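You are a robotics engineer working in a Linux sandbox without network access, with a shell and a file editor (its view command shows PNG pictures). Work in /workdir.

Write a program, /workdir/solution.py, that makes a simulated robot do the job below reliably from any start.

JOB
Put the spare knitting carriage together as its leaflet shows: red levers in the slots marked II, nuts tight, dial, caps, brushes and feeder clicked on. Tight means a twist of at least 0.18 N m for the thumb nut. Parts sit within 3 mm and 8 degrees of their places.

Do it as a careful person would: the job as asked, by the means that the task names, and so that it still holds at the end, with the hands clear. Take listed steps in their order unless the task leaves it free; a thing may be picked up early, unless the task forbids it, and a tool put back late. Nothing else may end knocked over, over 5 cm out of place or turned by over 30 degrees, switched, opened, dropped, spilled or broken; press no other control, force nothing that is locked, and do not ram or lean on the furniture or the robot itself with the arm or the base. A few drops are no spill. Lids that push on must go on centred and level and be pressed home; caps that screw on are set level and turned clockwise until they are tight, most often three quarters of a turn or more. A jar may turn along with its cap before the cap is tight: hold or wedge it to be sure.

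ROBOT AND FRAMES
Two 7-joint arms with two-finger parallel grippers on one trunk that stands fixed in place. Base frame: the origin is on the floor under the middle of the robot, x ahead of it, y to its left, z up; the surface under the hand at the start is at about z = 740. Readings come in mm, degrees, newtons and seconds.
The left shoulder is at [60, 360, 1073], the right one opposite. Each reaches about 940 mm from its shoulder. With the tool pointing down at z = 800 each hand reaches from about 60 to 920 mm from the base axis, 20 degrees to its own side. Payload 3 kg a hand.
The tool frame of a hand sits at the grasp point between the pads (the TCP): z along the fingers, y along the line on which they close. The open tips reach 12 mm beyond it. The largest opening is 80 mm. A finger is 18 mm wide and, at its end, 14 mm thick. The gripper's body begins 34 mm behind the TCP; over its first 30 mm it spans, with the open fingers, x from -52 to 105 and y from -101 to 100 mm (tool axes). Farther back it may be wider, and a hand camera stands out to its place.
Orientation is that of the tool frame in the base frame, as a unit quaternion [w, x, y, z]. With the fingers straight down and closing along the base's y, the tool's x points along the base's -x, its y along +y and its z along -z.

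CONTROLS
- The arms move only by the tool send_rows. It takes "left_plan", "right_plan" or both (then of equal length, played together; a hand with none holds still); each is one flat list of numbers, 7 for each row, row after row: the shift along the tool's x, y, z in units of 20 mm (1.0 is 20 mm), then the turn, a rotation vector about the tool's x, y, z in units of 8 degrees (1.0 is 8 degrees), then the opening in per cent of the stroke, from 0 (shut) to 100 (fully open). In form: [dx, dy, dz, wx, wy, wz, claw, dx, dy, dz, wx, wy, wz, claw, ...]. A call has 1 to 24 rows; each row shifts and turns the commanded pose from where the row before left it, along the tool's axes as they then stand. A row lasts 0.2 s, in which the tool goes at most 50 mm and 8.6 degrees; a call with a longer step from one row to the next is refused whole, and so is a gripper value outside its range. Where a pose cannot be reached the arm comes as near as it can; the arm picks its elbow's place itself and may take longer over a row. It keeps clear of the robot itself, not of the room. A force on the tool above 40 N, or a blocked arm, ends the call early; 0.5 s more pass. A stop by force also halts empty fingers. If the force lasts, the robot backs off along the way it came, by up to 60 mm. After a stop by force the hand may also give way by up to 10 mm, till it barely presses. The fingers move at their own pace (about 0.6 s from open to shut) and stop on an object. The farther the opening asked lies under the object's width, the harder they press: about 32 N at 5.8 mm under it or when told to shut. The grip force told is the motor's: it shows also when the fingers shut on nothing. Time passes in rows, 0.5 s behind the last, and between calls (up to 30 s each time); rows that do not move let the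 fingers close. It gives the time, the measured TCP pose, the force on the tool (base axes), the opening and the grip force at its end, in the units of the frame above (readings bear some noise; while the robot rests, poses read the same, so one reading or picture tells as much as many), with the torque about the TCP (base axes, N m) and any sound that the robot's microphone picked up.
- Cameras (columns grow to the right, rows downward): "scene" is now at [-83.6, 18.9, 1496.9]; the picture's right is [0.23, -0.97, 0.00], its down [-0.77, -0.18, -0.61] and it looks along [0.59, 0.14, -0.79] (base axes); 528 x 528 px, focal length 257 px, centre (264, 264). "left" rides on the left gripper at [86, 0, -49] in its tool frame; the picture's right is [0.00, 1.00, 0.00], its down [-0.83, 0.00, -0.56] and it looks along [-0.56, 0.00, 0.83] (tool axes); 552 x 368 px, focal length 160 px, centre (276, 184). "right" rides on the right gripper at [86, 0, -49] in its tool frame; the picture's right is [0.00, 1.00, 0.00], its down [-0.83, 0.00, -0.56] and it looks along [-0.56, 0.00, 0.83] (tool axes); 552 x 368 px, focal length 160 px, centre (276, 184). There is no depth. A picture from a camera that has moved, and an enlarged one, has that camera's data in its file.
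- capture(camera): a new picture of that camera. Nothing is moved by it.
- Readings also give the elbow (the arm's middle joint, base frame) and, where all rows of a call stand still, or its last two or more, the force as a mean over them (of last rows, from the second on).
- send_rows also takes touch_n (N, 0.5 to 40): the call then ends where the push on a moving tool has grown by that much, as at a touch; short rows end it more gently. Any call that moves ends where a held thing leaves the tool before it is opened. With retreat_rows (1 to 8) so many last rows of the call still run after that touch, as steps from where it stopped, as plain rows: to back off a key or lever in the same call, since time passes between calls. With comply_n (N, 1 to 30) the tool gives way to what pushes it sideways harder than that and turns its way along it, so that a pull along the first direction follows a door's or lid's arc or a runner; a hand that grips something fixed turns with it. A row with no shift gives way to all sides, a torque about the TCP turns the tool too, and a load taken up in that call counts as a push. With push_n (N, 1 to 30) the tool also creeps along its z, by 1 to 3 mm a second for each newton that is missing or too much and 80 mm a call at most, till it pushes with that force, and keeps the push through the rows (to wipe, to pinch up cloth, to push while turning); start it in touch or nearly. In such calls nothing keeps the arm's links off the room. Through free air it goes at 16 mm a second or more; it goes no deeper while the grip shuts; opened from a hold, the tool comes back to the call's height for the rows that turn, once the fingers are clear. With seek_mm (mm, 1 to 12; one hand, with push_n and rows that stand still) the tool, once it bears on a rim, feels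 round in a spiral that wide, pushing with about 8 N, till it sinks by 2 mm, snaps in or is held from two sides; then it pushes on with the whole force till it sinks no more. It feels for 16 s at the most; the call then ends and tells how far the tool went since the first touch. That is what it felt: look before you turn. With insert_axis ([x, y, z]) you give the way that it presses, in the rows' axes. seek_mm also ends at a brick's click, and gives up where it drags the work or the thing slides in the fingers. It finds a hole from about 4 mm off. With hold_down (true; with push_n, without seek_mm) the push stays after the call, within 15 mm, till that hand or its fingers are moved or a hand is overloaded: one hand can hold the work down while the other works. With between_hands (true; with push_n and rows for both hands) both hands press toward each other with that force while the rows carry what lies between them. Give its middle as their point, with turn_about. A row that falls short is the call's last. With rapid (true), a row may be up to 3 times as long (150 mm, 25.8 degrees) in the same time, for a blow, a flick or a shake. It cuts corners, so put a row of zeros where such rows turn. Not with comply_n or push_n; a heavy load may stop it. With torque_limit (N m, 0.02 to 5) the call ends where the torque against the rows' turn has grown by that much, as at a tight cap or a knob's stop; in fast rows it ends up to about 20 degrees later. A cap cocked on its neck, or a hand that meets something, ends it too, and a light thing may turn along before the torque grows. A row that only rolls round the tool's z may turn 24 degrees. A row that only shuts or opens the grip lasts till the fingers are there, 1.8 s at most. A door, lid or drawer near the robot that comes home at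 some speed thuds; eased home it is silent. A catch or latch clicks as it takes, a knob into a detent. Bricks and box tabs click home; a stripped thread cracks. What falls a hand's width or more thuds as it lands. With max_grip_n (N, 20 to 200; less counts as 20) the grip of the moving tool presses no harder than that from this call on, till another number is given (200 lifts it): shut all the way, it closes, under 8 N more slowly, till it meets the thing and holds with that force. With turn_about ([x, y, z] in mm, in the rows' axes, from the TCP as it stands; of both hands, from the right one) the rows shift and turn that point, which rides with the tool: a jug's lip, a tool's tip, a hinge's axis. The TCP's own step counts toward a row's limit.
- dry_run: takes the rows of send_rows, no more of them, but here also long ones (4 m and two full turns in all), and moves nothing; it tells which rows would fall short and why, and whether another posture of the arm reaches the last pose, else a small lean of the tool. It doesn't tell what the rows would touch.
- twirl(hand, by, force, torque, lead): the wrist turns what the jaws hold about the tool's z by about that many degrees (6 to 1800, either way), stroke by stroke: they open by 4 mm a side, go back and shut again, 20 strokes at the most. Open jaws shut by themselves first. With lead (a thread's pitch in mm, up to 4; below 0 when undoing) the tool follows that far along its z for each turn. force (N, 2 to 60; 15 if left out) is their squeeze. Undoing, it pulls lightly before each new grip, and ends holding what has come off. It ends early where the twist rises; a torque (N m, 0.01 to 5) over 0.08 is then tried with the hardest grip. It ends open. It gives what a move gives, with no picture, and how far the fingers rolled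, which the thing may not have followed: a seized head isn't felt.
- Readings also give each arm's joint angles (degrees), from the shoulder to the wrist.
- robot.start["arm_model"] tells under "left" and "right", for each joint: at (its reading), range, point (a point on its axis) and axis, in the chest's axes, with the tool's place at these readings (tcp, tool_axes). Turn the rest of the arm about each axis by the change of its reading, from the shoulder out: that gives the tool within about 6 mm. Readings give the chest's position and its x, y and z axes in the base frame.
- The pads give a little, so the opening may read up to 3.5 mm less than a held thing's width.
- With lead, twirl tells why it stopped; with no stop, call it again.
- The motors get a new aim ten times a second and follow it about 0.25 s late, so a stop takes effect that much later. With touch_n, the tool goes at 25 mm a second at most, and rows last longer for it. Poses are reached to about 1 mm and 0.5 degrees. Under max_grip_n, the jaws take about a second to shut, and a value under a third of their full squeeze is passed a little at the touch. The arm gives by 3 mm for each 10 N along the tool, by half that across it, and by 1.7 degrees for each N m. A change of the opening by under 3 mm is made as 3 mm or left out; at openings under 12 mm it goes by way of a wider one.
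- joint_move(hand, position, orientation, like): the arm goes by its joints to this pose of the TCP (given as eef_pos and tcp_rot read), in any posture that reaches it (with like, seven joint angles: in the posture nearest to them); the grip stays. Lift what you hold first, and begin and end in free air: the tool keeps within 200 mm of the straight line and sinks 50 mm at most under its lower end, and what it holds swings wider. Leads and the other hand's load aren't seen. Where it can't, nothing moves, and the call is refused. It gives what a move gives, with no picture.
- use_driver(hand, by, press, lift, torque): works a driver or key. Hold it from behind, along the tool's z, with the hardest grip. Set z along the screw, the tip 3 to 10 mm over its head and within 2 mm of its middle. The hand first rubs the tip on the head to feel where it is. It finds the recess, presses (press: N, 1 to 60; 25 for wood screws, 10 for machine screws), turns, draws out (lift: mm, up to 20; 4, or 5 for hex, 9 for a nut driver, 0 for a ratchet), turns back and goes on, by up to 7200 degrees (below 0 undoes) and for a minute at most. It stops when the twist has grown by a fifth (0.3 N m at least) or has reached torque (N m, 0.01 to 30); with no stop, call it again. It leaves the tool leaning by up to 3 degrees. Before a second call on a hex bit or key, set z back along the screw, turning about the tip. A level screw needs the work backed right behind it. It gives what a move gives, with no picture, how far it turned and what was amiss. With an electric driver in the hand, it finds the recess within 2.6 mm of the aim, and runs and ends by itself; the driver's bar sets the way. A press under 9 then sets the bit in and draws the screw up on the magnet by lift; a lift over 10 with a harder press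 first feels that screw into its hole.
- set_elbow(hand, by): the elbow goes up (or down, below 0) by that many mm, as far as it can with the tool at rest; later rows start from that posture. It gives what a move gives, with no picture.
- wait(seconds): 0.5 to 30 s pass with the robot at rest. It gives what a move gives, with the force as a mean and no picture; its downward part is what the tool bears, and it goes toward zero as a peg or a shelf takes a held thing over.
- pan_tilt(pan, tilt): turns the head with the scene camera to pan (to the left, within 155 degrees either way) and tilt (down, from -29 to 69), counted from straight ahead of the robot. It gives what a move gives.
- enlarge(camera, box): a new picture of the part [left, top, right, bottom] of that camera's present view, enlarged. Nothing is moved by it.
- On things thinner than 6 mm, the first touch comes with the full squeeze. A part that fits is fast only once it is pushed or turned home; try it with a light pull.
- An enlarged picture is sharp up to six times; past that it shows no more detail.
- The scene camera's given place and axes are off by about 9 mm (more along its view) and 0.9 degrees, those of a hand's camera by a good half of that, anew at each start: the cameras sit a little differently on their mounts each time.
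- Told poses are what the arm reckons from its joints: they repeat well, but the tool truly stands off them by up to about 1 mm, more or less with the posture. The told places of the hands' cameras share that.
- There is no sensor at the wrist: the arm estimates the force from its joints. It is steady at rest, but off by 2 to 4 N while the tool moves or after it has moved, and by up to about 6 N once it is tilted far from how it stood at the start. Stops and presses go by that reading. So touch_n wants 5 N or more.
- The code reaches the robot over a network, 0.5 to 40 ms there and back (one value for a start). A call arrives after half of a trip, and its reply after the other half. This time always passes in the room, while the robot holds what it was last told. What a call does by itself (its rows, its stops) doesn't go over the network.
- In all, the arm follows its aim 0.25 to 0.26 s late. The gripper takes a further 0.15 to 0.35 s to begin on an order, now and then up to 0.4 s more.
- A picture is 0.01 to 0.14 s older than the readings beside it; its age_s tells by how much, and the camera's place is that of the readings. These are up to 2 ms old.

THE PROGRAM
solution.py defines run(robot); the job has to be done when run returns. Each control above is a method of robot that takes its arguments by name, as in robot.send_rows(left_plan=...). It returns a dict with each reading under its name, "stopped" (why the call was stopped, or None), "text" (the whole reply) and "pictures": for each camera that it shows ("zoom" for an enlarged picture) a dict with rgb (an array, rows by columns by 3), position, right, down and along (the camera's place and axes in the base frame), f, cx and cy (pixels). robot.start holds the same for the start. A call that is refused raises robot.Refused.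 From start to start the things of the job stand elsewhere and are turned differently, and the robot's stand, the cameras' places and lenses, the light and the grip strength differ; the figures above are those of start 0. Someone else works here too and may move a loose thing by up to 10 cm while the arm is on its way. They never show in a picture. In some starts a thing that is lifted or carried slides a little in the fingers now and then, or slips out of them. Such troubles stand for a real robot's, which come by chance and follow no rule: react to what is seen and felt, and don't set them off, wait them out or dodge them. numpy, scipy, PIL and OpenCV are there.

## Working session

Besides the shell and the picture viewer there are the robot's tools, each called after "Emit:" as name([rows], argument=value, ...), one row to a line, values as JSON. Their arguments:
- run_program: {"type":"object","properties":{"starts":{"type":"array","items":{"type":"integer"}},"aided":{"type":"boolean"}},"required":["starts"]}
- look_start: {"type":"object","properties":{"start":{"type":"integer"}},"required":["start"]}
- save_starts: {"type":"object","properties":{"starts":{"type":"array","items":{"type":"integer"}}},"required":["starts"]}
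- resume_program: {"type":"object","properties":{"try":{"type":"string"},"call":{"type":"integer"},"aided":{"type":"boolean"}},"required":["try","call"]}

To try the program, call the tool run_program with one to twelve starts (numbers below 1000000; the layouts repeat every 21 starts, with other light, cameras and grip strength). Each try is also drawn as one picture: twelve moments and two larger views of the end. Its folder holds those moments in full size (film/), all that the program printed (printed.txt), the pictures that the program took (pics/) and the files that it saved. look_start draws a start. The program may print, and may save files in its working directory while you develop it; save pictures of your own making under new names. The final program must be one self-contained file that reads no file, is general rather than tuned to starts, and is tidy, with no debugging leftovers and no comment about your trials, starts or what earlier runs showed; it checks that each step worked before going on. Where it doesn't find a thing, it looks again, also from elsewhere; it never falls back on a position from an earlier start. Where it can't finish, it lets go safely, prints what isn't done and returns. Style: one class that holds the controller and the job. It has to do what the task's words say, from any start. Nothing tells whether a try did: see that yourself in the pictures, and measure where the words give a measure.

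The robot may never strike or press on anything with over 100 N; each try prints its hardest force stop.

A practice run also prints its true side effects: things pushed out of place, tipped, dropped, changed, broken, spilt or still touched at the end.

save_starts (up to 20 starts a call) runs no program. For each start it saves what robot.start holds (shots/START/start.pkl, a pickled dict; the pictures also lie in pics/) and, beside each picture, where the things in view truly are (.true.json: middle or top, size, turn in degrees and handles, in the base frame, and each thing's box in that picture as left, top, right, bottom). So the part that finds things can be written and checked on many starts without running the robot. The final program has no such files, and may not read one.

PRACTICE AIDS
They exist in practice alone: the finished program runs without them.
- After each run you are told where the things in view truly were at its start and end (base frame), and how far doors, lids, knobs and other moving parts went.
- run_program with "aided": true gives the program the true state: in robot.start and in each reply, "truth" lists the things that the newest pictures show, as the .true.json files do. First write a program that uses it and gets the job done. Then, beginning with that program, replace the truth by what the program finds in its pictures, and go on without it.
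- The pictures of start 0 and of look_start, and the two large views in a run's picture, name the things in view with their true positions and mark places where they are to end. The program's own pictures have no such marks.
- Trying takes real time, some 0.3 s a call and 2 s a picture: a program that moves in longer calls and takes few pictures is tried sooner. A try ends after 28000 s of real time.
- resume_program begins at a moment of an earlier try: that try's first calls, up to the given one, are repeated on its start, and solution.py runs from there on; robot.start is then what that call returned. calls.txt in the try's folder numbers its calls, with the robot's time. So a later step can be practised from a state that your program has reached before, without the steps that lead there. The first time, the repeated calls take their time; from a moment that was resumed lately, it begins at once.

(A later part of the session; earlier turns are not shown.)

```bash
cd /workdir && cat src/d_job.py
```

```text
# ---------------------------------------------------------------- the controller and the job

MAP_CORNER, MAP_SIZE = np.array([0.0, -900.0]), (1300, 1900)
PARKED = {'left': (590, 560, 1100), 'right': (590, -520, 1100)}
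# Pairs of places from which the left and the right hand look over the table.
OVERVIEWS = [((390, 400, 1170), (390, -230, 1170)), ((540, 520, 1130), (540, -400, 1130)),
             ((430, 250, 1130), (480, -110, 1130))]


class Trouble(Exception):
    """A step did not go as it should."""


class Unreachable(Trouble):
    """The arm has no way to a pose, and has not set out."""


class Dropped(Exception):
    """The fingers have lost what they held."""


def cost_of(plan):
    return plan['cost'] if plan else np.inf


def without(things, thing):
    return [other for other in things if other is not thing]


class Job:
    def __init__(self, robot):
        self.robot = robot
        self.now = robot.start
        self.claw = {hand: 80.0 for hand in HANDS}
        self.aim = {hand: self.tcp(hand) for hand in HANDS}
        self.lens = {hand: make_view(robot.start['pictures'][hand], hand) for hand in HANDS}
        self.told_mount = {hand: inv(self.tcp(hand)) @ self.lens[hand]['told'] for hand in HANDS}
        self.mount = {hand: np.eye(4) for hand in HANDS}      # how each camera truly sits, against its told pose
        self.pictures_taken = {hand: 1 for hand in HANDS}
        self.wood = {hand: None for hand in HANDS}
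        self.table = 740.0
        self.base = self.leaflet = None
        self.steps = leaflet_steps(SLOTS[0])
        self.loose, self.fitted = [], []
        self.carrying = None        # the plan whose thing is in the fingers
        self.shunned = []           # hands and poses that have led to trouble
        self.heard = ''

    # ------------------------------------------------------------ moving

    def tcp(self, hand):
        w, x, y, z = self.now[hand + '_tcp_rot']
        return pose(self.now[hand + '_eef_pos'], Rotation.from_quat([x, y, z, w]).as_rotvec(degrees=True))

    def width(self, hand):
        return self.now[hand + '_gripper_width']

    def rows(self, hand, path, pace, turn=8.0):
        """Rows that take the tool through the poses, at most pace mm and turn degrees in each."""
        rows, at = [], self.aim[hand]
        for goal in path:
            start, count = at, int(max(distance(at, goal) / pace, angle_between(at, goal) / turn)) + 1
            for k in range(1, count + 1):
                after = between(start, goal, k / count)
                change, at = inv(at) @ after, after
                rows.append([*change[:3, 3] / 20, *turn_of(change) / 8, self.claw[hand] / 0.8])
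        return rows

    def still(self, hand, count):
        return [[0, 0, 0, 0, 0, 0, self.claw[hand] / 0.8]] * count

    def send(self, hand, rows, **options):
        """Plays the rows and tells why they were stopped, if they were."""
        for k in range(0, len(rows), 24):
            self.now = self.robot.send_rows(**{hand + '_plan': np.ravel(rows[k:k + 24]).tolist()}, **options)
            self.heard += self.now.get('heard') or ''
            for row in np.array(rows[k:k + 24]):
                self.aim[hand] = self.aim[hand] @ pose(20 * row[:3], 8 * row[3:6])
            stopped = self.now['stopped']
            if not stopped and not options and distance(self.aim[hand], self.tcp(hand)) > 8:
                stopped = 'the arm fell short'
            if stopped or 'push_n' in options:
                self.aim[hand] = self.tcp(hand)
            if self.carrying and self.carrying['hand'] == hand:
                if 'left the tool' in (stopped or '') or self.width(hand) < 2:
                    raise Dropped(f"the {self.carrying['thing']['kind']} slipped out of the fingers")
            if stopped:
                return stopped
        return None

    def move(self, hand, path, pace=40.0, **options):
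        return self.send(hand, self.rows(hand, path, pace) + self.still(hand, 1), **options)

    def rise(self, hand, by):
        """Takes the hand straight up, slowly at first."""
        self.move(hand, [lifted(self.aim[hand], 8)], 4)
        self.move(hand, [lifted(self.aim[hand], by - 8)], 20)

    def set_claw(self, hand, opening):
        self.claw[hand] = float(np.clip(opening, 0, 80))
        self.send(hand, self.still(hand, 3))

    def heights(self, things):
        """Height maps of the table with these things on it: with a small and with a generous margin round them."""
        solids = solids_of(things) + moved(BASE_BULK, self.base)['solids'] + moved(LEAFLET_BULK, self.leaflet)['solids']
        grid = np.full(MAP_SIZE, self.table, np.float32)
        for corners in sorted((solid['corners'] for solid in solids), key=lambda c: c[:, 2].max()):
            outline = cv2.convexHull(np.round((corners[:, :2] - MAP_CORNER)[:, ::-1]).astype(np.int32))
            cv2.fillConvexPoly(grid, outline, float(corners[:, 2].max()))
        return [cv2.dilate(grid, cv2.getStructuringElement(cv2.MORPH_ELLIPSE, (size, size))) for size in (3, 15)]

    def surroundings(self, thing=None):
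        return self.heights(without(self.loose + self.fitted, thing))

    @staticmethod
    def height_at(grid, points):
        return grid[tuple(np.clip(np.round(points[:, :2] - MAP_CORNER).astype(int), 0, np.subtract(MAP_SIZE, 1)).T)]

    def headroom(self, grid, T, cloud):
        """How far the points, given in the frame T, could sink before one meets something."""
        points = apply(T, cloud)
        return float((points[:, 2] - self.height_at(grid, points)).min())

    def fits(self, hand, T, opening, grids, room=1.0):
        """What speaks against having the hand at T, as a cost; infinite if it cannot be there."""
        (reach, bend, roll), cloud = arm_posture(hand, T), hand_cloud(round(opening))
        if T[2, 2] > -0.5 or not 1.5 < reach < 497 or bend < -20:
            return np.inf
        if any(self.headroom(grids[0], T, points) < room for points in (cloud[::20], cloud)):
            return np.inf
        roll = max(abs(wrist_roll(hand, T)[0]), abs(roll) - min(0.3 * reach, 20))
        if roll > 156 or self.headroom(grids[1], T, wrist_cloud(hand, T)) < 5:
            return np.inf
        cramped = self.headroom(grids[1], T, cloud) < room
        tried = sum(max(0, 30 - angle_between(T, other)) for who, other in self.shunned
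                    if who == hand and distance(T, other) < 40)
        return 8 * cramped + tried + 0.3 * max(0, 25 - reach) + 0.02 * roll + 0.1 * max(0, roll - 130, -bend)

    @contextlib.contextmanager
    def trying(self, hand, T):
        """If what follows runs into trouble, poses like this one cost more from then on."""
        try:
            yield
        except Trouble:
            self.shunned.append((hand, T))
            raise

    def route(self, hand, goal, grids, cloud, bend):
        """Poses from here to the goal, bent toward the robot, each as high as the things below require."""
        start = self.aim[hand]
        (roll0, lean0), (roll1, lean1) = wrist_roll(hand, start), wrist_roll(hand, goal)
        count = int(max(distance(start, goal) + 2 * bend, 3 * abs(roll1 - roll0),
                        3 * np.linalg.norm(lean1 - lean0)) / 10) + 2
        path, needed = [], []
        for share in np.linspace(0, 1, count):
            position = start[:3, 3] + share * (goal[:3, 3] - start[:3, 3]) - (bend * np.sin(np.pi * share), 0, 0)
            yaw = middle_yaw(hand, position) + roll0 + share * (roll1 - roll0)
            T = pose(position, lean0 + share * (lean1 - lean0)) @ flat(0, 0, 0, yaw) @ DOWN
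            for _ in range(2):
                short = min(15, spare_reach(hand, start), spare_reach(hand, goal)) - spare_reach(hand, T)
                T[:2, 3] -= max(short, 0) * unit((position - shoulder(hand))[:2])
            points = np.concatenate([cloud, wrist_cloud(hand, T)])
            room = self.headroom(grids[1], T, points)
            if room < -150:
                room = self.headroom(grids[0], T, points)
            path.append(T)
            needed.append(T[2, 3] + max(0, 10 - room))
        apart = np.abs(np.subtract.outer(np.arange(count), np.arange(count)))
        needed = (np.array(needed) - 8.0 * np.maximum(apart - 1, 0)).max(1)
        needed = np.minimum(np.maximum.accumulate(needed), np.maximum.accumulate(needed[::-1])[::-1])
        return [lifted(T, z - T[2, 3]) for T, z in zip(path, needed)] + [goal]

    def in_reach(self, hand, path):
        rows = self.rows(hand, path[:-1:len(path) // 22 + 1] + path[-1:], 4000, 360)
        reply = self.robot.dry_run(**{hand + '_plan': np.ravel(rows).tolist()})
        if 'fall short' in reply['text']:  #DEV
            note('dry', reply['text'][:200])  #DEV
        return 'fall short' not in reply['text']

    def travel(self, hand, goal):
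        """Goes to a pose in free air, over whatever is in the way."""
        load = self.carrying['thing'] if self.carrying and self.carrying['hand'] == hand else None
        cloud = hand_cloud(round(max(self.width(hand), self.claw[hand])))
        grids = self.surroundings(load)
        if load:
            cloud = np.concatenate([cloud, apply(load['held'], KINDS[load['kind']]['cloud'])])
        (x0, y0), _, (x1, y1), _ = apply(self.base, REST_ZONE)[:, :2].astype(int) - MAP_CORNER.astype(int)
        grids[1][x0:x1, y0:y1] = np.maximum(grids[1][x0:x1, y0:y1], self.table + REST_HEIGHT)
        routes = [self.route(hand, goal, grids, cloud, bend) for bend in (0, 60, 130, 220)]
        tops = [max(T[2, 3] for T in path) for path in routes]
        order = sorted(range(len(routes)), key=lambda k: tops[k] + 0.6 * len(routes[k]))
        path = next((routes[k] for k in order if tops[k] < self.table + 480 and self.in_reach(hand, routes[k])), None)
        if not path:
            raise Unreachable(f'the {hand} hand has no way to {goal[:3, 3].round()}')
        inject(self, hand, path, load)  #DEV
        stopped = self.move(hand, path[:-2:2 if load else 4] + path[-2:], 25 if load else 48)
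        if not stopped and distance(self.tcp(hand), goal) > 3:
            note('off by', self.tcp(hand)[:3, 3] - goal[:3, 3], self.now[hand + '_joint angles'])  #DEV
            self.aim[hand] = self.tcp(hand)
            stopped = self.move(hand, [goal], 10)
        if stopped or distance(self.tcp(hand), goal) > 6:
            note('joints', self.tcp(hand)[:3, 3], goal[:3, 3], self.now[hand + '_joint angles'])  #DEV
            raise Trouble(f'the {hand} hand did not arrive ({stopped})')
        self.aim[hand] = between(self.aim[hand], self.tcp(hand), 0.3)

    def park(self, hand):
        if distance(self.tcp(hand), hand_pose(PARKED[hand], 0)) > 30:
            self.travel(hand, hand_pose(PARKED[hand], 0))

    def use(self, hand):
        """Takes the other hand out of this one's way, and untwists this arm if its elbow has wandered."""
        self.park(HANDS[hand == 'left'])
        if abs(self.now[hand + '_joint angles'][2]) > 50:
            self.park(hand)
            note('twisted', self.now[hand + '_joint angles'])  #DEV
            with contextlib.suppress(self.robot.Refused):
                self.now = self.robot.joint_move(hand=hand, position=list(PARKED[hand]), orientation=[0, 0, 1, 0],
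                                                 like=[-18, 5, 0, 110, 0, 65, -18])
                self.aim[hand] = self.tcp(hand)

    # ------------------------------------------------------------ looking

    def camera(self, view):
        return view['told'] @ self.mount[view['hand']] @ view['turn']

    def photograph(self, hand, points, margin=0.0, screens=()):
        """A picture by this hand's camera, enlarged to the points (base frame) and a margin round them.

        The gripper hides part of the view, and so may the things that are given as screens.
        """
        lens, eye = self.lens[hand], self.told_mount[hand] @ self.mount[hand]
        to_camera = inv(self.tcp(hand) @ eye)
        seen = apply(to_camera, points)
        uv, pad = project(lens, seen), margin * lens['f'] / np.maximum(seen[:, 2:], 30)
        full = np.array(lens['rgb'].shape[1::-1])
        low, high = np.clip((uv - pad).min(0), 0, full), np.clip((uv + pad).max(0), 0, full)
        half = full / 2 * np.clip(((high - low) / full).max(), 1 / 6, 1)
        middle = np.clip((low + high) / 2, half, full - half)
        box = np.round([*middle - half, *middle + half]).astype(int).tolist()
        view = make_view(self.robot.enlarge(camera=hand, box=box)['pictures']['zoom'], hand, self.wood[hand])
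        view['screens'] = (moved(hand_shape(round(self.width(hand))), inv(eye))['solids']
                           + solids_of([dict(thing, pose=to_camera @ thing['pose']) for thing in screens]))
        if self.pictures_taken[hand] < 12:
            self.pictures_taken[hand] += 1
            self.told_mount[hand] = between(self.told_mount[hand], inv(self.tcp(hand)) @ view['told'],
                                            1 / self.pictures_taken[hand])
        view['tcp'] = view['told'] @ inv(self.told_mount[hand])
        self.aim[hand] = between(self.aim[hand], view['tcp'], 0.5)
        return view

    def score(self, views, name, T, shifts=np.zeros((1, 3)), step=2):
        """How well the pictures show such a part at T, moved by each of the shifts."""
        part = KINDS[name]
        return sum(score_shifts(view, self.camera(view), part['shape'], T, shifts, step,
                                colour_mask(view, part['colour'])) for view in views) / len(views)

    def best_of(self, views, name, poses, shifts, step):
        """The poses, each at the best of the shifts, as (score, pose) and best first."""
        table = [self.score(views, name, T, shifts, step) for T in poses]
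        return sorted(((scores.max(), pose(shifts[scores.argmax()]) @ T) for scores, T in zip(table, poses)),
                      key=lambda option: -option[0])

    def refine(self, views, shape, T, sigma, reaches, count=250):
        """A shape's pose, fitted to the pictures from a guess, and the share of its edges that they confirm."""
        cameras = [inv(self.camera(view)) for view in views]
        change, shares = fit_edges(views, shape, lambda x: [C @ nudged(T, x) for C in cameras], sigma, reaches, count)
        return nudged(T, change), float(np.mean(shares))

    # ------------------------------------------------------------ the first look round

    def overview(self, hand):
        """The table below and ahead of a hand that is held high, as one picture from above."""
        x, y = self.tcp(hand)[:2, 3]
        views = [self.photograph(hand, ring(rect(*xs, *ys), self.table))
                 for xs in ((x - 130, x + 210), (x + 160, 1000)) for ys in ((y - 360, y + 30), (y - 30, y + 360))]
        if self.wood[hand] is None:
            self.wood[hand] = views[0]['wood'] = wood_of([view['rgb'] for view in views])
        return seen_from_above(views, ((round(x) - 150, 1060), (round(y) - 420, round(y) + 420)), self.table)

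    def find_base(self):
        """Places the carriage base roughly, and gives the overviews in which it was found."""
        places = grid_within(330, 4) + (650, 150, self.table + BASE_HEIGHT)
        for viewpoints in OVERVIEWS:
            for hand, viewpoint in zip(HANDS, viewpoints):
                self.move(hand, [hand_pose(viewpoint, 0, -7)], 48)
            views = [self.overview(hand) for hand in HANDS]
            found = [(score, T, view) for view in views for score, T in search_shape(
                view, self.camera(view), BASE, None, places, 4, [flat(0, 0, 0, yaw) for yaw in range(-12, 13, 3)])]
            score, T, view = max(found, key=lambda f: f[0], default=(0, None, None))
            if score > 0.55:
                self.base = self.refine([view], BASE, T, (4, 4, 0.5, 0.05, 0.05, 2), (4, 2.5, 1.5))[0]
                return views
        raise Trouble('the carriage base was not found')

    def find_leaflet(self, views):
        """Places the leaflet, which stands behind the base."""
        shifts, found = grid_within(100, 3), []
        for yaw in range(-10, 11):
            T = self.base @ flat(170, 0, -BASE_HEIGHT, yaw)
            scores = sum(score_shifts(view, self.camera(view), LEAFLET_FOOT, T, shifts, 8, colour_mask(view, 'pale'))
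                         for view in views)
            found.append((scores.max(), pose(shifts[scores.argmax()]) @ T))
        T = max(found, key=lambda f: f[0])[1]
        self.leaflet = self.refine(views, LEAFLET_FOOT, T, (4, 4, 0.1, 0.02, 0.02, 1), (5, 3, 2))[0]

    def views_of_base(self, hand):
        """Yields pictures of the base from several sides, each with the base's pose in the camera's frame."""
        self.use(hand)
        grids, corners = self.surroundings(), apply(self.base, ring(rect(-94, 84, -126, 126), 0))
        facing, side = middle_yaw(hand, self.base[:3, 3]) - WRIST_MIDDLE[hand], np.sign(WRIST_MIDDLE[hand])
        for yaw, pitch in ((-60, 10), (0, -15), (0, 15), (70, 0), (130, 15), (30, 0), (-30, -10), (100, 25)):
            attitude = hand_pose((0, 0, 0), facing + side * yaw, pitch)
            eye = attitude @ self.told_mount[hand]
            T = pose(self.base[:3, 3] - 210 * unit(eye[:3, 2] + (0, 0, -0.7)) - eye[:3, 3]) @ attitude
            T[:2, 3] -= max(0, 25 - spare_reach(hand, T)) * 1.1 * unit((T[:3, 3] - shoulder(hand))[:2])
            if self.fits(hand, T, 80, grids, 15) == np.inf or T[2, 3] < self.table + 110:
                continue
            with contextlib.suppress(Unreachable):
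                self.travel(hand, T)
                view = self.photograph(hand, corners, 10)
                for _, T in search_shape(view, self.camera(view), BASE, None, grid_within(36, 2) + self.base[:3, 3], 2,
                                         [flat(0, 0, 0, yaw_of(self.base) + turn) for turn in (-1.5, 0, 1.5)]):
                    T, share = self.refine([view], BASE, T, (4, 4, 5, 1, 1, 1.5), (3, 2, 1.2, 0.8), 500)
                    if share > 0.6:
                        yield view, inv(self.camera(view)) @ T

    def calibrate(self, hand):
        """Learns how a hand's camera sits on its mount, from views of the base; the left hand also places the base."""
        sightings = list(itertools.islice(self.views_of_base(hand), 5))
        if len(sightings) < 2:
            raise Trouble(f'the {hand} camera did not get a good view of the base')
        views, poses = zip(*sightings)
        level = flat(*self.base[:2, 3], self.table + BASE_HEIGHT, yaw_of(self.base))

        def poses_of(x):
            return [inv(view['told'] @ pose(x[:3], x[3:6])) @ nudged(level, x[6:]) for view in views]

        placed = (15, 15, 0.5, 0.05, 0.05, 2) if hand == 'left' else (0.8, 0.8, 0.5, 0.05, 0.05, 0.2)
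        x, _ = fit_edges(views, BASE, poses_of, (6, 6, 6, 1, 1, 1, *placed), (1, 1, 0.8, 0.6), 500, poses)
        self.mount[hand] = pose(x[:3], x[3:6])
        if hand == 'left':
            self.base = nudged(level, x[6:])
            self.table = self.base[2, 3] - BASE_HEIGHT
        return views

    def slot_marked_two(self, views):
        """Which slot is marked II: the one with more red at its outer end."""
        def red(slot):
            x, y = np.meshgrid(slot + np.arange(-6, 6.1, 0.4), np.r_[-122:-114, 115:123])
            points, total = apply(self.base, np.stack([x, y, 0 * x], -1)), 0
            for view in views:
                log = np.log(pixels_at(view['rgb'], project(view, apply(inv(self.camera(view)), points))) + 8)
                tint = log[..., 0] - log[..., 1]
                total += (tint - tint.min(1, keepdims=True)).mean()
            note('red', slot, total / len(views))  #DEV
            return total

        return max(SLOTS, key=red)

    def on_the_table(self, view, places):
        """Those of the places that are this kit's, and that neither the leaflet nor the base hides from the camera."""
        bulk = moved(LEAFLET, self.leaflet)['solids'] + moved(BOARD, self.base)['solids']
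        return places[~hidden(places + (0, 0, 15), self.camera(view)[:3, 3], bulk, 1)
                      & (places[:, 0] < self.base[0, 3] + WALL) & (places[:, 1] < self.base[1, 3] + OTHER_KIT)]

    def candidates(self, view, name, most, fallen=False):
        """Where an overview seems to show such a part, as (score, thing) and best first."""
        part, found = KINDS[name], []
        step = 3 if part['size'] < 100 else 5
        places = self.on_the_table(view, grid_within(560, step) + (620, view['told'][1, 3], self.table))
        for _, T in search_shape(view, self.camera(view), part['shape'], part['colour'], places, step,
                                 attitudes(name, fallen), most):
            lean = 3.0 if name == 'sinker plate' else 0.1
            T = self.refine([view], part['shape'], T, (4, 4, 0.5 + lean, lean, lean, 8), (step + 1, 2, 1.2), 120)[0]
            found.append((self.score([view], name, T)[0], dict(kind=name, pose=T)))
        return sorted(found, key=lambda f: -f[0])

    def take_stock(self, views):
        """Lists the loose parts that the overviews show."""
        wanted = collections.Counter(step['kind'] for step in self.steps)
        found = [f for view in views for name in wanted for f in self.candidates(view, name, wanted[name] + 1)]
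        for score, thing in sorted(found, key=lambda f: -f[0]):
            if wanted[thing['kind']] and score > 0.35 and not any(overlap(thing, other) for other in self.loose):
                wanted[thing['kind']] -= 1
                self.loose.append(thing)
        for name in wanted.elements():
            with contextlib.suppress(Trouble):
                self.find(name)

    def survey(self):
        views = self.find_base()
        self.find_leaflet(views)
        self.steps = leaflet_steps(self.slot_marked_two(self.calibrate('left')))
        self.calibrate('right')
        self.find_leaflet(views)
        self.take_stock(views)

    # ------------------------------------------------------------ looking for a part that is astray

    def look_over(self, point, turn):
        """Takes the nearer hand to where its camera has a point on the table in view, and gives that hand."""
        hand = min(HANDS, key=lambda hand: np.linalg.norm(point - shoulder(hand)))
        facing = middle_yaw(hand, point) - WRIST_MIDDLE[hand] + turn
        T, grids = hand_pose((*point[:2], self.table + 180), facing) @ pose((5, 0, 0)), self.surroundings()
        for _ in range(40):
            if spare_reach(hand, T) > 15 and self.fits(hand, T, 80, grids, 15) < 8:
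                break
            T[:2, 3] += (10 if spare_reach(hand, T) > 400 else -10) * unit((T[:3, 3] - shoulder(hand))[:2])
        self.use(hand)
        self.claw[hand] = 80
        self.travel(hand, T)
        return hand

    def leads(self, hand, thing):
        """A few places round the one known last where a wide picture may show the thing."""
        name, part, centre = thing['kind'], KINDS[thing['kind']], middle_of(thing)
        view = self.photograph(hand, ring(circle(135 + part['size'] / 2, *centre[:2], 12), self.table))
        ground = cv2.morphologyEx(self.heights([t for t in without(self.fitted, thing) if t['kind'] == 'cover'])[0],
                                  cv2.MORPH_OPEN, np.ones((21, 21)))
        places = grid_within(135, 4) + centre
        places[:, 2] = self.height_at(ground, places)
        places = self.on_the_table(view, places[places[:, 2] < self.table + 65])
        found = [dict(kind=name, pose=T, views=[]) for _, T in search_shape(
            view, self.camera(view), part['shape'], part['colour'], places, 4, attitudes(name, True), 8)]
        known = [other for other in without(self.loose + self.fitted, thing) if KINDS[other['kind']]['size'] < 100]
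        return [lead for lead in found if all(np.linalg.norm((middle_of(lead) - middle_of(other))[:2]) > 9
                                              for other in known if other['kind'] == name or other.get('step'))][:4]

    def work_out(self, lead, thorough):
        """Finds how the part lies at a lead's place, from the close pictures of it, and notes how well that fits."""
        name, views, part = lead['kind'], lead['views'], KINDS[lead['kind']]
        line = np.arange(-2, 3)
        poses = [pose(middle_of(lead) - apply(T, part['middle'])) @ T for T in attitudes(name, True, thorough)]
        starts, lead['score'] = [], 0
        for _, T in self.best_of(views, name, poses, lattice(*[4 * line] * 2, 5 * line * (len(views) > 1)), 5):
            if len(starts) < 1 + 3 * thorough and all(angle_between(T, other) > 30 for other in starts):
                starts.append(T)
        for T in starts + [lead['pose']]:
            for angle, step in ((16, 3), (16, 3), (8, 2), (8, 2), (4, 1)):
                turns = angle * min(1, 70 / part['size']) * np.concatenate([np.zeros((1, 3)), np.eye(3), -np.eye(3)])
                poses = [turned_about(apply(T, part['middle']), turn) @ T for turn in turns]
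                T = self.best_of(views, name, poses, lattice(*[step * line] * 3), step)[0][1]
            T, share = self.refine(views, part['shape'], T, (3, 3, 3, 8, 8, 8), (2.5, 1.5, 1, 0.7))
            score = (share + self.score(views, name, T)[0]) / 2 + 0.06 * (tilt_of(T) < 45)
            if thorough:  #DEV
                note('  start', score, 'share', share, 'tilt', tilt_of(T), apply(T, part['middle']))  #DEV
            if score > lead['score']:
                lead['score'], lead['pose'] = score, T

    def locate(self, thing, turns):
        """Looks from several sides for a thing near where it was, however it lies. True if it was found."""
        leads = None
        for turn in turns:
            with contextlib.suppress(Unreachable):
                hand = self.look_over(middle_of(leads[0] if leads else thing), turn)
                leads = leads or self.leads(hand, thing)
                for lead in leads:
                    lead['views'].append(self.photograph(hand, cloud_of(lead), 18))
                    self.work_out(lead, False)
                leads.sort(key=lambda lead: -lead['score'])
                note('leads', thing['kind'], [(lead['score'], tilt_of(lead['pose']), *middle_of(lead)) for lead in leads])  #DEV
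                leads = [lead for lead in leads[:2] if lead['score'] > leads[0]['score'] - 0.15]
        for lead in leads or ():
            if lead['score'] < 0.8 or tilt_of(lead['pose']) > 6:
                self.work_out(lead, True)
        best = max(leads or (), key=lambda lead: lead['score'], default=None)
        if not best or best['score'] < 0.52 or len(best['views']) < 2:
            return False
        T = thing['pose'] = best['pose']
        gap = cloud_of(thing)[:, 2].min() - self.table
        if gap < 2:
            thing['pose'] = flat(*T[:2, 3], self.table, yaw_of(T)) if tilt_of(T) < 4 else lifted(T, -gap)
        self.refine(best['views'], KINDS[thing['kind']]['shape'], thing['pose'], [0.01] * 6, (0.7,))  #DEV
        note('LOCATED', thing['kind'], best['score'], 'tilt', tilt_of(T), 'yaw', yaw_of(T), middle_of(thing))  #DEV
        self.loose = [other for other in self.loose
                      if other is thing or np.linalg.norm(middle_of(other) - middle_of(thing)) > 6]
        return True

    def search(self, thing):
        """Finds a loose thing that is not where it was, or else strikes it from the list."""
        if self.locate(thing, (0, 80, -80)) or self.locate(thing, (-110, -35, 45)):
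            x, y, _ = apply(inv(self.base), middle_of(thing))
            thing.update({'astray': False, 'in the way': abs(x) < 110 and abs(y) < 145})
        else:
            note('LOST', thing['kind'], middle_of(thing))  #DEV
            self.loose = without(self.loose, thing)

    def find(self, name):
        """Looks over the whole table, from one place after another, for a part that is not on the list."""
        for hand, viewpoint in (pair for viewpoints in OVERVIEWS[::-1] for pair in zip(HANDS, viewpoints)):
            self.use(hand)
            self.travel(hand, hand_pose(viewpoint, 0, -7))
            new = [thing for score, thing in self.candidates(self.overview(hand), name, 6, True) if score > 0.4
                   and not any(overlap(thing, other) for other in self.loose + self.fitted)]
            for thing in new[:2]:
                if self.locate(thing, (0, 80, -80)):
                    self.loose.append(thing)
                    return
        raise Trouble(f'a {name} was not found')
```

```bash
cd /workdir && cat src/e_job.py
```

```text
    # ------------------------------------------------------------ planning

    def best_turn(self, hand, T, way, opening, grids):
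        """The cost of the best way to have this hold on a part at T, and T turned to suit it."""
        turned = [T @ flat(0, 0, 0, yaw) for yaw in range(0, 360, way['spin'])]
        return min(((self.fits(hand, T @ way['hold'], opening, grids), T) for T in turned), key=lambda pair: pair[0])

    def pick_ups(self, thing, grids, fetching):
        """Yields the ways to pick a thing up, cheapest first."""
        ways, waiting = holds(thing['kind'], fetching), []
        if fetching and tilt_of(thing['pose']) > 25:
            ways = sorted(ways + turning_holds(thing['kind'], thing['pose']), key=cost_of)
        for way, hand in itertools.product(ways, HANDS):
            while waiting and waiting[0]['cost'] < way['cost']:
                yield waiting.pop(0)
            cost, T = self.best_turn(hand, thing['pose'], way, way['opening'], grids)
            if cost < np.inf:
                waiting.append(dict(way, thing=thing, hand=hand, start=T, fetching=fetching, cost=way['cost'] + cost))
                waiting.sort(key=cost_of)
        yield from waiting

    def plan_fitting(self, thing, goal, grids):
        """The best way to take a thing straight to its place, if there is one."""
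        best = None
        for way in self.pick_ups(thing, grids, False):
            if way['cost'] > cost_of(best):
                break
            cost, T = self.best_turn(way['hand'], goal, way, way['width'] + RELEASE, grids)
            cost += way['cost'] + 2 * (way['hand'] == 'right')
            if cost < cost_of(best):
                best = dict(way, goal=T, cost=cost)
        return best

    def free_spots(self, thing, grid):
        """Places near the robot with room for a thing, best first. The rest of the sinker plate is left alone."""
        room = cv2.distanceTransform(np.uint8(grid <= self.table + 1), cv2.DIST_L2, 3)
        size, spots = KINDS[thing['kind']]['size'], []
        for spot in itertools.product(range(320, 720, 25), range(-330, 760, 25)):
            x, y = spot - self.base[:2, 3]
            free = min(room[tuple((spot - MAP_CORNER).astype(int))], OTHER_KIT - y,
                       max(-240 - x, x + 90, 70 - y), spot[0] - 270, spot[1] + 400) - size / 2
            way = np.linalg.norm(spot - middle_of(thing)[:2])
            if free > 8 and way > 40:
                spots.append((way + 0.7 * np.hypot(x, y) - 3 * min(free, 60), spot))
        return [np.array(spot) for _, spot in sorted(spots)]

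    def settings_down(self, way, grids, goal=None):
        """Yields the way with free spots to end at, from which the thing can be fitted if it has a goal."""
        thing, yaw = way['thing'], yaw_of(way['start'] @ inv(way['rest']))
        for spot in self.free_spots(thing, grids[1])[:30]:
            for turn in (0, 35, -35, 80, -80, 130, -130, 180):
                T = flat(0, 0, self.table, yaw + turn) @ way['rest']
                T[:2, 3] += spot - apply(T, KINDS[thing['kind']]['middle'])[:2]
                if self.fits(way['hand'], T @ way['hold'], way['opening'], grids, 0.5) < 3 + 4 * (tilt_of(T) > 1) and (
                        goal is None or tilt_of(T) > 1
                        or cost_of(self.plan_fitting(dict(thing, pose=T), goal, grids)) < 25):
                    yield dict(way, goal=T, fetching=True)
                    break

    def plan_move(self, thing, goal, grids):
        """The best way to fit a thing, or else to bring it to a free spot. Without a goal, only the latter."""
        direct = None if goal is None else self.plan_fitting(thing, goal, grids)
        if cost_of(direct) < 24:
            return direct
        ways = list(itertools.islice(self.pick_ups(thing, grids, True), 8))
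        for way, aim in [(way, goal) for way in ways[:4]] + [(way, None) for way in ways if not direct]:
            for fetch in self.settings_down(way, grids, aim):
                return min(direct, dict(fetch, cost=fetch['cost'] + 16), key=cost_of)
        return direct

    def plan_with_neighbours(self, thing, goal, depth=2):
        """The next move toward getting a thing to its goal: its own, or that of a part which is in the way."""
        plan = self.plan_move(thing, goal, self.surroundings(thing))
        if cost_of(plan) < 30 or not depth:
            return plan
        alone = self.plan_move(thing, goal, self.heights(self.fitted))
        if cost_of(alone) + 15 < cost_of(plan):
            ends = [alone['start']] + [alone['goal']] * (not alone['fetching'])
            for other, T in itertools.product(without(self.loose, thing), ends):
                if distance(other['pose'], T) < 230 and self.fits(
                        alone['hand'], T @ alone['hold'], alone['opening'], self.heights([other])) == np.inf:
                    return self.plan_with_neighbours(other, None, depth - 1) or plan
        return plan

    def place_of(self, step):
        """Where a step's part belongs, in the robot's frame."""
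        carrier = next((thing['pose'] for thing in self.fitted if thing['kind'] == step['on']), None)
        if carrier is None:
            carrier = next((self.place_of(other) for other in self.steps if other['kind'] == step['on']), self.base)
        return carrier @ step['place']

    def mark_the_rear(self):
        """Notes which parts are in the way or would be hard to get at once the carriage has grown."""
        built = [dict(kind=step['kind'], pose=self.place_of(step)) for step in self.steps]
        for thing in self.loose:
            if distance(thing['pose'], self.base) < 260:
                turn = max(k for k, step in enumerate(self.steps) if step['kind'] == thing['kind'])
                now, later = (cost_of(next(self.pick_ups(thing, self.heights(things), True), None))
                              for things in ([], built[:turn]))
                thing['in the way'] = later > now + 12

    # ------------------------------------------------------------ picking up

    def sight(self, view, thing):
        """Looks for a thing near where it was, and notes its pose if it is there."""
        part, T, middle = KINDS[thing['kind']], thing['pose'], middle_of(thing)
        level = tilt_of(T) < 0.5 and thing['kind'] != 'sinker plate'
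        turns = range(-42, 43, 6) if part['size'] < 100 else range(-8, 9, 2)
        if part['spin'] == ROUND and tilt_of(T) < 10:
            turns = (0,)
        for score, T in search_shape(view, self.camera(view), part['shape'], part['colour'],
                                     grid_within(14, 1.5) + middle, 1.5,
                                     [flat(0, 0, 0, yaw) @ pose(-middle) @ T for yaw in turns]):
            lean = 0.1 if level else 3.0
            T, share = self.refine([view], part['shape'], T, (3, 3, 0.4 + lean * (part['size'] > 100), lean, lean, 6),
                                   (2.5, 1.5, 1, 0.6))
            note('sight', 'score', score, 'share', share, 'moved', T[:3, 3] - thing['pose'][:3, 3], 'tilt', tilt_of(T))  #DEV
            if share > 0.45 and score > 0.35:
                thing['pose'] = T
                return True
        return False

    def grasp(self, plan):
        """Closes the fingers on a thing and notes how it sits in them. False if the move has to be planned anew."""
        thing, hand, opening = plan['thing'], plan['hand'], plan['opening']
        thing['pose'] = plan['start']
        self.use(hand)
        self.claw[hand] = opening
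        with self.trying(hand, thing['pose'] @ plan['hold']):
            self.travel(hand, lifted(thing['pose'] @ plan['hold'], 55))
            above = self.photograph(hand, cloud_of(thing), 16, without(self.loose + self.fitted, thing))
            doubted = thing.pop('unsighted', False)
            if not self.sight(above, thing) and not doubted:
                thing['astray'] = thing['unsighted'] = True
                return False
            at, grids = thing['pose'] @ plan['hold'], self.surroundings(thing)
            at = lifted(at, np.clip(0.8 - self.headroom(grids[0], at, hand_cloud(round(opening))), 0, 2))
            if self.fits(hand, at, opening, grids, 0.3) == np.inf:
                return False
            self.move(hand, [lifted(at, 36)], 15)
            stopped = (self.move(hand, [lifted(at, 28), lifted(at, 3)], 5, touch_n=9)
                       or self.move(hand, [at], 2, touch_n=9))
            if not stopped:
                self.set_claw(hand, 0)
                note('closed', self.width(hand), 'of', plan['width'], 'at', self.tcp(hand)[:3, 3] - at[:3, 3], 'F', self.now[hand + '_contact_force'], self.now[hand + '_grip_force'])  #DEV
            excess = self.width(hand) - plan['width']
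            if stopped or not -min(4.5, plan['width'] / 2) < excess < (8 if plan['fetching'] else 3):
                note('bad grasp', stopped and brief(self.now), self.tcp(hand)[:3, 3] - at[:3, 3])  #DEV
                self.set_claw(hand, opening)
                self.rise(hand, 50)
                thing['astray'] = True
                raise Trouble(f"the fingers did not close well on the {thing['kind']}")
        thing['held'] = inv(self.tcp(hand)) @ thing['pose']
        self.carrying = plan
        if not plan['fetching']:
            self.measure_hold(plan, above)
        return True

    def measure_hold(self, plan, above):
        """Works out how a thing sits in the fingers, from pictures of it before and after they closed."""
        thing = plan['thing']
        view = self.photograph(plan['hand'], cloud_of(thing), 5)
        tcp, before = view['tcp'], thing['pose']
        expected = inv(tcp) @ before
        expected = pose((0, -(expected @ plan['hold'])[1, 3], 0)) @ expected

        def held(x):
            return inv(tcp) @ pose(x[:3]) @ tcp @ slid(expected, x[3:])

        def poses_of(x):
            return [inv(self.camera(above)) @ pose(x[:3]) @ before, inv(self.camera(view)) @ tcp @ held(x)]

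        x, shares = fit_edges([above, view], KINDS[thing['kind']]['shape'], poses_of,
                              (1, 1, 1, 0.5, 0.5, 0.2, 1, 1, 3), (2, 1.2, 0.8, 0.6))
        thing['held'] = held(x)
        thing['looked'] = self.in_hand(view, thing['kind'], thing['held'])[1]
        note('held', shares, 'vs plan', (thing['held'] @ plan['hold'])[:3, 3], turn_of(thing['held'] @ plan['hold']))  #DEV

    def in_hand(self, view, name, held):
        """How well one picture shows a held part near this pose in the tool's frame, and the pose that suits best."""
        eye = inv(self.camera(view)) @ view['tcp']
        x, shares = fit_edges([view], KINDS[name]['shape'], lambda x: [eye @ slid(held, x)],
                              (0.7, 0.3, 1, 1, 2.5, 1.5), (1.2, 0.8, 0.6, 0.5))
        return shares[0] + self.score([view], name, view['tcp'] @ slid(held, x), step=1)[0], slid(held, x)

    def check_hold(self, hand, thing):
        """Looks whether the thing has slid in the fingers, and notes how it sits in them now."""
        name, before = thing['kind'], thing['looked']
        thing['pose'] = self.tcp(hand) @ thing['held']
        view = self.photograph(hand, cloud_of(thing), 9)
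        shifts = lattice(np.arange(-4, 4.1), [0], np.arange(-5, 11)) @ view['tcp'][:3, :3].T
        turns = np.arange(-12, 13, 3) * min(1, 90 / KINDS[name]['size'])
        starts = self.best_of([view], name, [view['tcp'] @ slid(before, (0, 0, 0, 0, turn, 0)) for turn in turns],
                              shifts, 1)
        options = [self.in_hand(view, name, T) for T in [before] + [inv(view['tcp']) @ T for _, T in starts[:3]]]

        def oddness(T):
            x, _, z = apply(T @ inv(before), (0, 0, 5)) - (0, 0, 5)
            return 0.015 * angle_between(T, before) + 0.04 * abs(x) + 0.01 * abs(z) + 0.08 * (T is not options[0][1])

        now = max(options, key=lambda option: option[0] - oddness(option[1]))[1]
        slide = np.linalg.norm(apply(now, KINDS[name]['cloud']) - apply(before, KINDS[name]['cloud']), axis=1).max()
        note('slide', slide, (now @ inv(before) @ pose((0, 0, 5)))[:3, 3] - (0, 0, 5), turn_of(now @ inv(before)), 'scores', [s for s, _ in options], 'width', self.width(hand))  #DEV
        if slide > 1.2:
            thing['looked'], thing['held'] = now, now @ inv(before) @ thing['held']

    # ------------------------------------------------------------ putting down and fitting

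    def let_go(self, opening):
        """Opens the fingers round the held thing and takes them away from it."""
        (thing, hand), self.carrying = (self.carrying['thing'], self.carrying['hand']), None
        thing['pose'] = self.tcp(hand) @ thing['held']
        self.set_claw(hand, max(opening, self.width(hand) + 6))
        if tilt_of(DOWN @ self.aim[hand]) > 25:
            self.move(hand, [self.aim[hand] @ pose((0, 0, -22))], 5)
        self.rise(hand, 55)

    def put_down(self, plan):
        """Sets the held thing on the table: at the plan's spot, or at another, or back where it was."""
        thing, hand = plan['thing'], plan['hand']
        others = self.settings_down(dict(plan, hold=inv(thing['held'])), self.surroundings(thing))
        goals = itertools.chain([plan['goal']] * plan['fetching'], (way['goal'] for way in itertools.islice(others, 2)))
        for goal in itertools.chain(goals, [plan['start']]):
            seat = goal @ inv(thing['held'])
            if thing['kind'] != 'handle':       # a hand that leans sideways has tipped the thing a little
                lean = np.degrees(np.arcsin(seat[2, 1])) * unit(np.cross(seat[:3, 1], (0, 0, 1)))
                seat = nudged(seat, (0, 0, 0, *-lean / 2))
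            with contextlib.suppress(Unreachable):
                self.travel(hand, lifted(seat, 22))
                self.move(hand, [lifted(seat, 14), lifted(seat, -0.8)], 2, touch_n=7)
                note('put down', self.tcp(hand)[:3, 3] - seat[:3, 3], self.now[hand + '_contact_force'], self.width(hand), brief(self.now))  #DEV
                if self.tcp(hand)[2, 3] < seat[2, 3] + 9 or goal is plan['start']:
                    self.let_go(plan['opening'])
                    thing.update({'pose': goal, 'in the way': False, 'astray': tilt_of(plan['start']) > 25})
                    return
                self.shunned.append((hand, seat))
                self.rise(hand, 25)
        raise Trouble(f"the {thing['kind']} could not be set down")

    def check_carriage(self, hand, goal, load):
        """Looks where the carriage stands round a goal, corrects what is known of it, and gives the goal anew."""
        shape = join(moved(BASE, inv(goal) @ self.base),
                     *[moved(KINDS[thing['kind']]['shape'], inv(goal) @ thing['pose']) for thing in self.fitted])
        around = apply(goal, ring(circle(45 + KINDS[load['kind']]['size'] / 3, sides=8), 0))
        view = self.photograph(hand, around, 0, [load])
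        T, share = self.refine([view], shape, goal, (1.5, 1.5, 0.5, 0.05, 0.05, 0.3), (2.2, 1.4, 0.9, 0.7), 1200)
< truncated lines 248-259 >
... = plan['thing'], plan['hand'], step['entry']
        self.travel(hand, lifted(plan['goal'] @ inv(thing['held']), entry + 26))
        self.check_hold(hand, thing)
        thing['pose'] = self.tcp(hand) @ thing['held']
        plan['goal'] = self.check_carriage(hand, plan['goal'], thing)
        seat = plan['goal'] @ inv(thing['held'])
        if self.fits(hand, seat, plan['width'] + RELEASE - 2, self.surroundings(thing), -1) == np.inf:
            raise Trouble(f"the {thing['kind']} sits badly in the fingers")

        def went_in():
            note('down', self.tcp(hand)[:3, 3] - seat[:3, 3], 'F', self.now[hand + '_contact_force'], 'w', self.width(hand), brief(self.now))  #DEV
            return self.tcp(hand)[2, 3] - seat[2, 3] < (3.5 if step['how'] == 'click' else 1.8)

        if not self.move(hand, [lifted(seat, entry + 18), lifted(seat, entry + 4)], 5, touch_n=12):
            # The joints lag a little behind their aim; the last stretch allows for that.
            lag = 0.6 * (self.tcp(hand) - seat)[:2, 3] + 0.4 * unit((seat[:3, 3] - shoulder(hand))[:2])
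            self.move(hand, [pose((*-lag, z)) @ seat for z in (entry + 1.5, -1.5)], 2, touch_n=9)
        if seek and not went_in():
            self.send(hand, self.still(hand, 10), push_n=10, seek_mm=seek)
        if went_in():
            if step['how'] != 'click':
                return True
            for force in (24, 32):
                if 'snap' not in self.heard:
                    self.move(hand, [lifted(self.aim[hand], seat[2, 3] - self.aim[hand][2, 3] - 14)], 1.5, touch_n=force)
                    went_in()  #DEV
        if step['how'] == 'click' and 'snap' in self.heard:
            return True
        self.move(hand, [lifted(self.aim[hand], entry + 8)], 4)
        return False

    def push_sinker_back(self, hand):
        """Takes the held sinker plate to the rear of its play, where its flange is clear of the nuts."""
        self.move(hand, [pose(apply(self.base, (2.5, 0, 0.5)) - self.base[:3, 3]) @ self.tcp(hand)], 1)
        note('pushed', self.now[hand + '_contact_force'])  #DEV

    def insert(self, plan, step):
        """Fits the held thing, lets go of it and looks at how it sits."""
        thing, hand, self.heard = plan['thing'], plan['hand'], ''
        with self.trying(hand, plan['goal'] @ plan['hold']):
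            if not any(self.engage(plan, step, seek) for seek in (0, 3, 5)):
                raise Trouble(f"the {thing['kind']} did not go into its place")
        if thing['kind'] == 'sinker plate':
            self.push_sinker_back(hand)
        self.let_go(plan['width'] + RELEASE)
        goal = plan['goal']
        view = self.photograph(hand, cloud_of(dict(thing, pose=goal)), 8, self.fitted)
        T, share = self.refine([view], KINDS[thing['kind']]['shape'], goal, (2, 2, 0.05, 0.05, 0.05, 2), (2.5, 1.5, 1, 0.7))
        note('seated', (T - goal)[:2, 3], turn_of(inv(goal) @ T)[2], 'share', share)  #DEV
        seen = share > 0.5 and misplacement(thing['kind'], T, goal) < 0.8
        thing.update(pose=between(goal, T, 0.5 * seen), step=step, doubtful=not seen and step['how'] != 'click')
        self.loose = without(self.loose, thing)
        self.fitted.append(thing)

    # ------------------------------------------------------------ the nuts

    def reach_for_nut(self, nut):
        """Takes open fingers down round a nut. Gives the hand and the angle through which it is free to turn."""
        axis, grids, options = np.array([*nut['pose'][:2, 3], self.base[2, 3] + NUT_TIPS + 12]), self.surroundings(nut), []
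        for hand in HANDS:
            yaws = middle_yaw(hand, axis) + np.arange(-150, 151, 5)
            for free, run in itertools.groupby(
                    yaws, lambda yaw: self.fits(hand, hand_pose(axis, yaw), NUT_CLEAR, grids, 0.3) < np.inf):
                run = list(run)
                if free:
                    options.append((hand, min(np.ptp(run) - 16, 138), np.mean(run)))
        hand, span, yaw = max(options, key=lambda option: option[1] + 40 * (option[0] == 'left'), default=(None, 0, 0))
        if span < 40:
            raise Trouble('there is no room to turn a nut')
        start = hand_pose(axis, yaw + span / 2)
        note('stroke', hand, span, 'from', yaw + span / 2)  #DEV
        self.use(hand)
        self.claw[hand] = NUT_CLEAR
        self.travel(hand, lifted(start, 40))
        if self.move(hand, [lifted(start, 24), start], 3, touch_n=9):
            self.rise(hand, 45)
            self.measure_nut(hand, nut)
            raise Trouble('the fingers met a nut')
        return hand, span

    def turn_nut(self, hand, span, turns, opening):
        """Turns a nut stroke by stroke with the fingers at this opening; clockwise, if the turns are positive."""
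        start, count = self.aim[hand], int(np.ceil(abs(turns) * 360 / span))
        angle = abs(turns) * 360 / count
        forth, back = (opening, NUT_CLEAR) if turns > 0 else (NUT_CLEAR, opening)
        for _ in range(count):
            if self.send(hand, rolls(angle, forth) + rolls(-angle, back) + rolls(0, NUT_CLEAR) * (turns < 0)):
                note('stroke stopped', brief(self.now))  #DEV
                self.set_claw(hand, NUT_CLEAR)
                self.move(hand, [start])

    def measure_nut(self, hand, nut):
        """Looks at a nut from above it, and gives how far it stands over its seat."""
        seat = lifted(self.place_of(nut['step']), -THREAD)
        seat[:3, :3] = nut['pose'][:3, :3]
        view = self.photograph(hand, cloud_of(nut), 10, without(self.fitted, nut))
        found = [self.refine([view], KINDS['nut']['shape'], lifted(seat, z), (0.7, 0.7, 1.5, 0.05, 0.05, 0.05),
                             (1.5, 1, 0.7)) for z in (0, THREAD / 2, THREAD)]
        nut['pose'] = max(found, key=lambda option: option[1])[0]
        note('nut at', nut['pose'][:3, 3] - seat[:3, 3], [(T[2, 3] - seat[2, 3], share) for T, share in found])  #DEV
        return nut['pose'][2, 3] - seat[2, 3]

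    def run_down(self, nut):
        """Turns a nut down to just over its seat. If it is caught on the sinker plate's flange, it is eased back."""
        hand, span = self.reach_for_nut(nut)
        self.turn_nut(hand, span, THREAD - 0.7, NUT_LIGHT)
        self.rise(hand, 55)
        nut['down'] = self.measure_nut(hand, nut) < THREAD / 2
        if not nut['down']:
            nut['caught'] = True
            raise Trouble('a nut did not run down')

    def free_nut(self, nut):
        """Eases a nut off the sinker plate's flange, and pushes the plate back."""
        hand, span = self.reach_for_nut(nut)
        self.turn_nut(hand, span, -0.7, 0)
        self.rise(hand, 55)
        nut['caught'] = False
        plate = next(thing for thing in self.fitted if thing['kind'] == 'sinker plate')
        for plan in itertools.islice(self.pick_ups(plate, self.surroundings(plate), False), 1):
            hand, at = plan['hand'], plan['start'] @ plan['hold']
            self.use(hand)
            self.claw[hand] = plan['opening']
            self.travel(hand, lifted(at, 40))
            if not self.move(hand, [lifted(at, 24), lifted(at, 1)], 3, touch_n=9):
                self.set_claw(hand, 0)
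                self.push_sinker_back(hand)
                self.set_claw(hand, plan['opening'])
            self.rise(hand, 55)

    def twist_reached(self, hand, span):
        """Makes one slow stroke with the full grip, and gives the twist that the nut has taken."""
        def readings(count, opening):
            for _ in range(count):
                self.send(hand, rolls(span / 24, opening) + rolls(0, opening) * 2)
                yield self.now[hand + '_wrist_torque'][2]

        start, idle = self.aim[hand], list(readings(5, NUT_CLEAR))
        twists = list(readings(19, 0))
        note('twist', np.mean(sorted(twists)[-3:]) - np.mean(idle), 'idle', idle, twists, 'F', self.now[hand + '_contact_force'], self.now[hand + '_grip_force'], self.heard)  #DEV
        self.set_claw(hand, NUT_CLEAR)
        self.move(hand, [start])
        return np.mean(sorted(twists)[-3:]) - np.mean(idle)

    def tighten(self, nut):
        """Turns a nut on till two strokes in a row show that it is tight, and looks that it is down on its seat."""
        hand, span = self.reach_for_nut(nut)
        tight = False
        for turns in (0.7, 0.5, 1, 1.5):
            self.turn_nut(hand, span, turns, NUT_LIGHT)
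            tight = all(self.twist_reached(hand, span) > TIGHT for _ in range(2))
            if tight:
                break
        self.rise(hand, 55)
        nut['down'] = self.measure_nut(hand, nut) < THREAD / 2
        nut['tight'], nut['caught'] = tight and nut['down'], not nut['down']
        if not nut['tight']:
            raise Trouble('a nut did not get tight')

    # ------------------------------------------------------------ the job

    def carry_out(self, plan, step=None):
        note('MOVE', len(self.fitted), plan['thing']['kind'], 'fetch' if plan['fetching'] else 'fit', plan['hand'], 'cost', plan['cost'], np.array(plan['angles']), 'from', plan['start'][:3, 3], 'to', plan['goal'][:3, 3], 'tilts', tilt_of(plan['start']), tilt_of(plan['goal']))  #DEV
        if not self.grasp(plan):
            return
        if plan['fetching']:
            self.put_down(plan)
        else:
            self.insert(plan, step)

    def fit(self, step):
        """Makes the next move toward fitting a step's part."""
        if not any(thing['kind'] == step['kind'] for thing in self.loose):
            self.find(step['kind'])
        plan = min((self.plan_with_neighbours(thing, self.place_of(step))
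                    for thing in self.loose if thing['kind'] == step['kind']), key=cost_of)
        if not plan:
            for thing in self.loose:
                thing['astray'] = thing['kind'] == step['kind']
            raise Trouble(f"the fingers cannot get at the {step['kind']}")
        self.carry_out(plan, step)

    def clear_away(self, thing):
        plan = self.plan_with_neighbours(thing, None)
        thing['in the way'] = bool(plan)
        if plan:
            self.carry_out(plan)

    def check_fitted(self, thing):
        """Takes a second look at a fitted part, and counts it as loose again if it is found out of its place."""
        place = thing['pose']
        if self.locate(thing, (0, 80, -80)) and misplacement(thing['kind'], thing['pose'], place) > 1.2:
            note('TROUBLE misplaced', thing['kind'], (thing['pose'] - place)[:3, 3], tilt_of(thing['pose']))  #DEV
            self.fitted = without(self.fitted, thing)
            self.loose.append({'kind': thing['kind'], 'pose': thing['pose'], 'in the way': True})
        thing.update(pose=place, doubtful=False)

    def after_drop(self):
        """Notes where the held thing fell, and which of the parts that only lie in their places it may have hit."""
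        (thing, hand), self.carrying = (self.carrying['thing'], self.carrying['hand']), None
        thing.update(pose=self.tcp(hand) @ thing['held'], astray=True)
        for k, other in enumerate(self.fitted):
            near = np.linalg.norm((middle_of(other) - middle_of(thing))[:2]) < 30 + KINDS[thing['kind']]['size'] / 2
            if near and other['step']['entry'] < 5 and not any(overlap(other, later) for later in self.fitted[k + 1:]):
                other['doubtful'] = True
        self.rise(hand, 45)

    def tasks(self):
        """Yields what remains to be done, in order, as words with a method and its subject."""
        if self.carrying:
            yield f"put down the {self.carrying['thing']['kind']}", self.put_down, self.carrying
        for flag, words, method, things in (('astray', 'find', self.search, self.loose),
                                            ('in the way', 'clear away', self.clear_away, self.loose),
                                            ('doubtful', 'check', self.check_fitted, self.fitted)):
            yield from ((f"{words} the {thing['kind']}", method, thing) for thing in things if thing.get(flag))
        nuts = []
        for step in self.steps:
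            thing = next((thing for thing in self.fitted if thing['step'] is step), {})
            if not thing:
                yield f"fit a {step['kind']}", self.fit, step
            if step['how'] == 'screw':
                nuts.append(thing)
                if not thing.get('down'):
                    yield 'run a nut down', self.free_nut if thing.get('caught') else self.run_down, thing
                if len(nuts) == 2:
                    yield from (('tighten a nut', self.tighten, nut) for nut in nuts if not nut.get('tight'))

    def assemble(self):
        """Takes up task after task. One that goes wrong is taken up again, as long as the job gets on."""
        troubles = collections.Counter()
        for _ in range(250):
            checkpoint(self)  #DEV
            words, method, subject = next(self.tasks(), (None, None, None))
            if not words:
                return
            try:
                method(subject)
            except Dropped as dropped:
                note('DROPPED', dropped, self.tcp(self.carrying['hand'])[:3, 3])  #DEV
                self.after_drop()
            except (Trouble, self.robot.Refused) as trouble:
                note('TROUBLE', words, '-', trouble)  #DEV
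                troubles[len(self.fitted)] += 1
                if troubles[len(self.fitted)] > 9:
                    raise

    def clear_hands(self):
        """Sets down whatever is still held, and takes both hands away from the work."""
        failures = Trouble, Dropped, self.robot.Refused
        if self.carrying:
            with contextlib.suppress(*failures):
                self.put_down(self.carrying)
        if self.carrying:
            hand = self.carrying['hand']
            with contextlib.suppress(*failures):
                self.move(hand, [lifted(self.aim[hand], self.table + 12 - self.aim[hand][2, 3])], 4, touch_n=7)
            with contextlib.suppress(*failures):
                self.let_go(0)
        for hand in HANDS:
            with contextlib.suppress(*failures):
                if self.leaflet is not None:
                    self.park(hand)

    def run(self):
        try:
            self.survey()
            note('base', self.base[:3, 3], yaw_of(self.base), 'leaflet', (inv(self.base) @ self.leaflet)[:3, 3], yaw_of(self.leaflet))  #DEV
            note('stock', len(self.loose), ' '.join(f"{t['kind']}({t['pose'][0, 3]:.0f},{t['pose'][1, 3]:.0f})" for t in self.loose))  #DEV
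            self.mark_the_rear()
            self.assemble()
        except (Trouble, self.robot.Refused) as trouble:
            print(f'Giving up: {trouble}.')
        finally:
            self.clear_hands()
        undone = [words for words, _, _ in self.tasks()]
        print('Not done: ' + ', '.join(undone) + '.' if undone else 'The carriage is put together.')


def run(robot):
    Job(robot).run()
```

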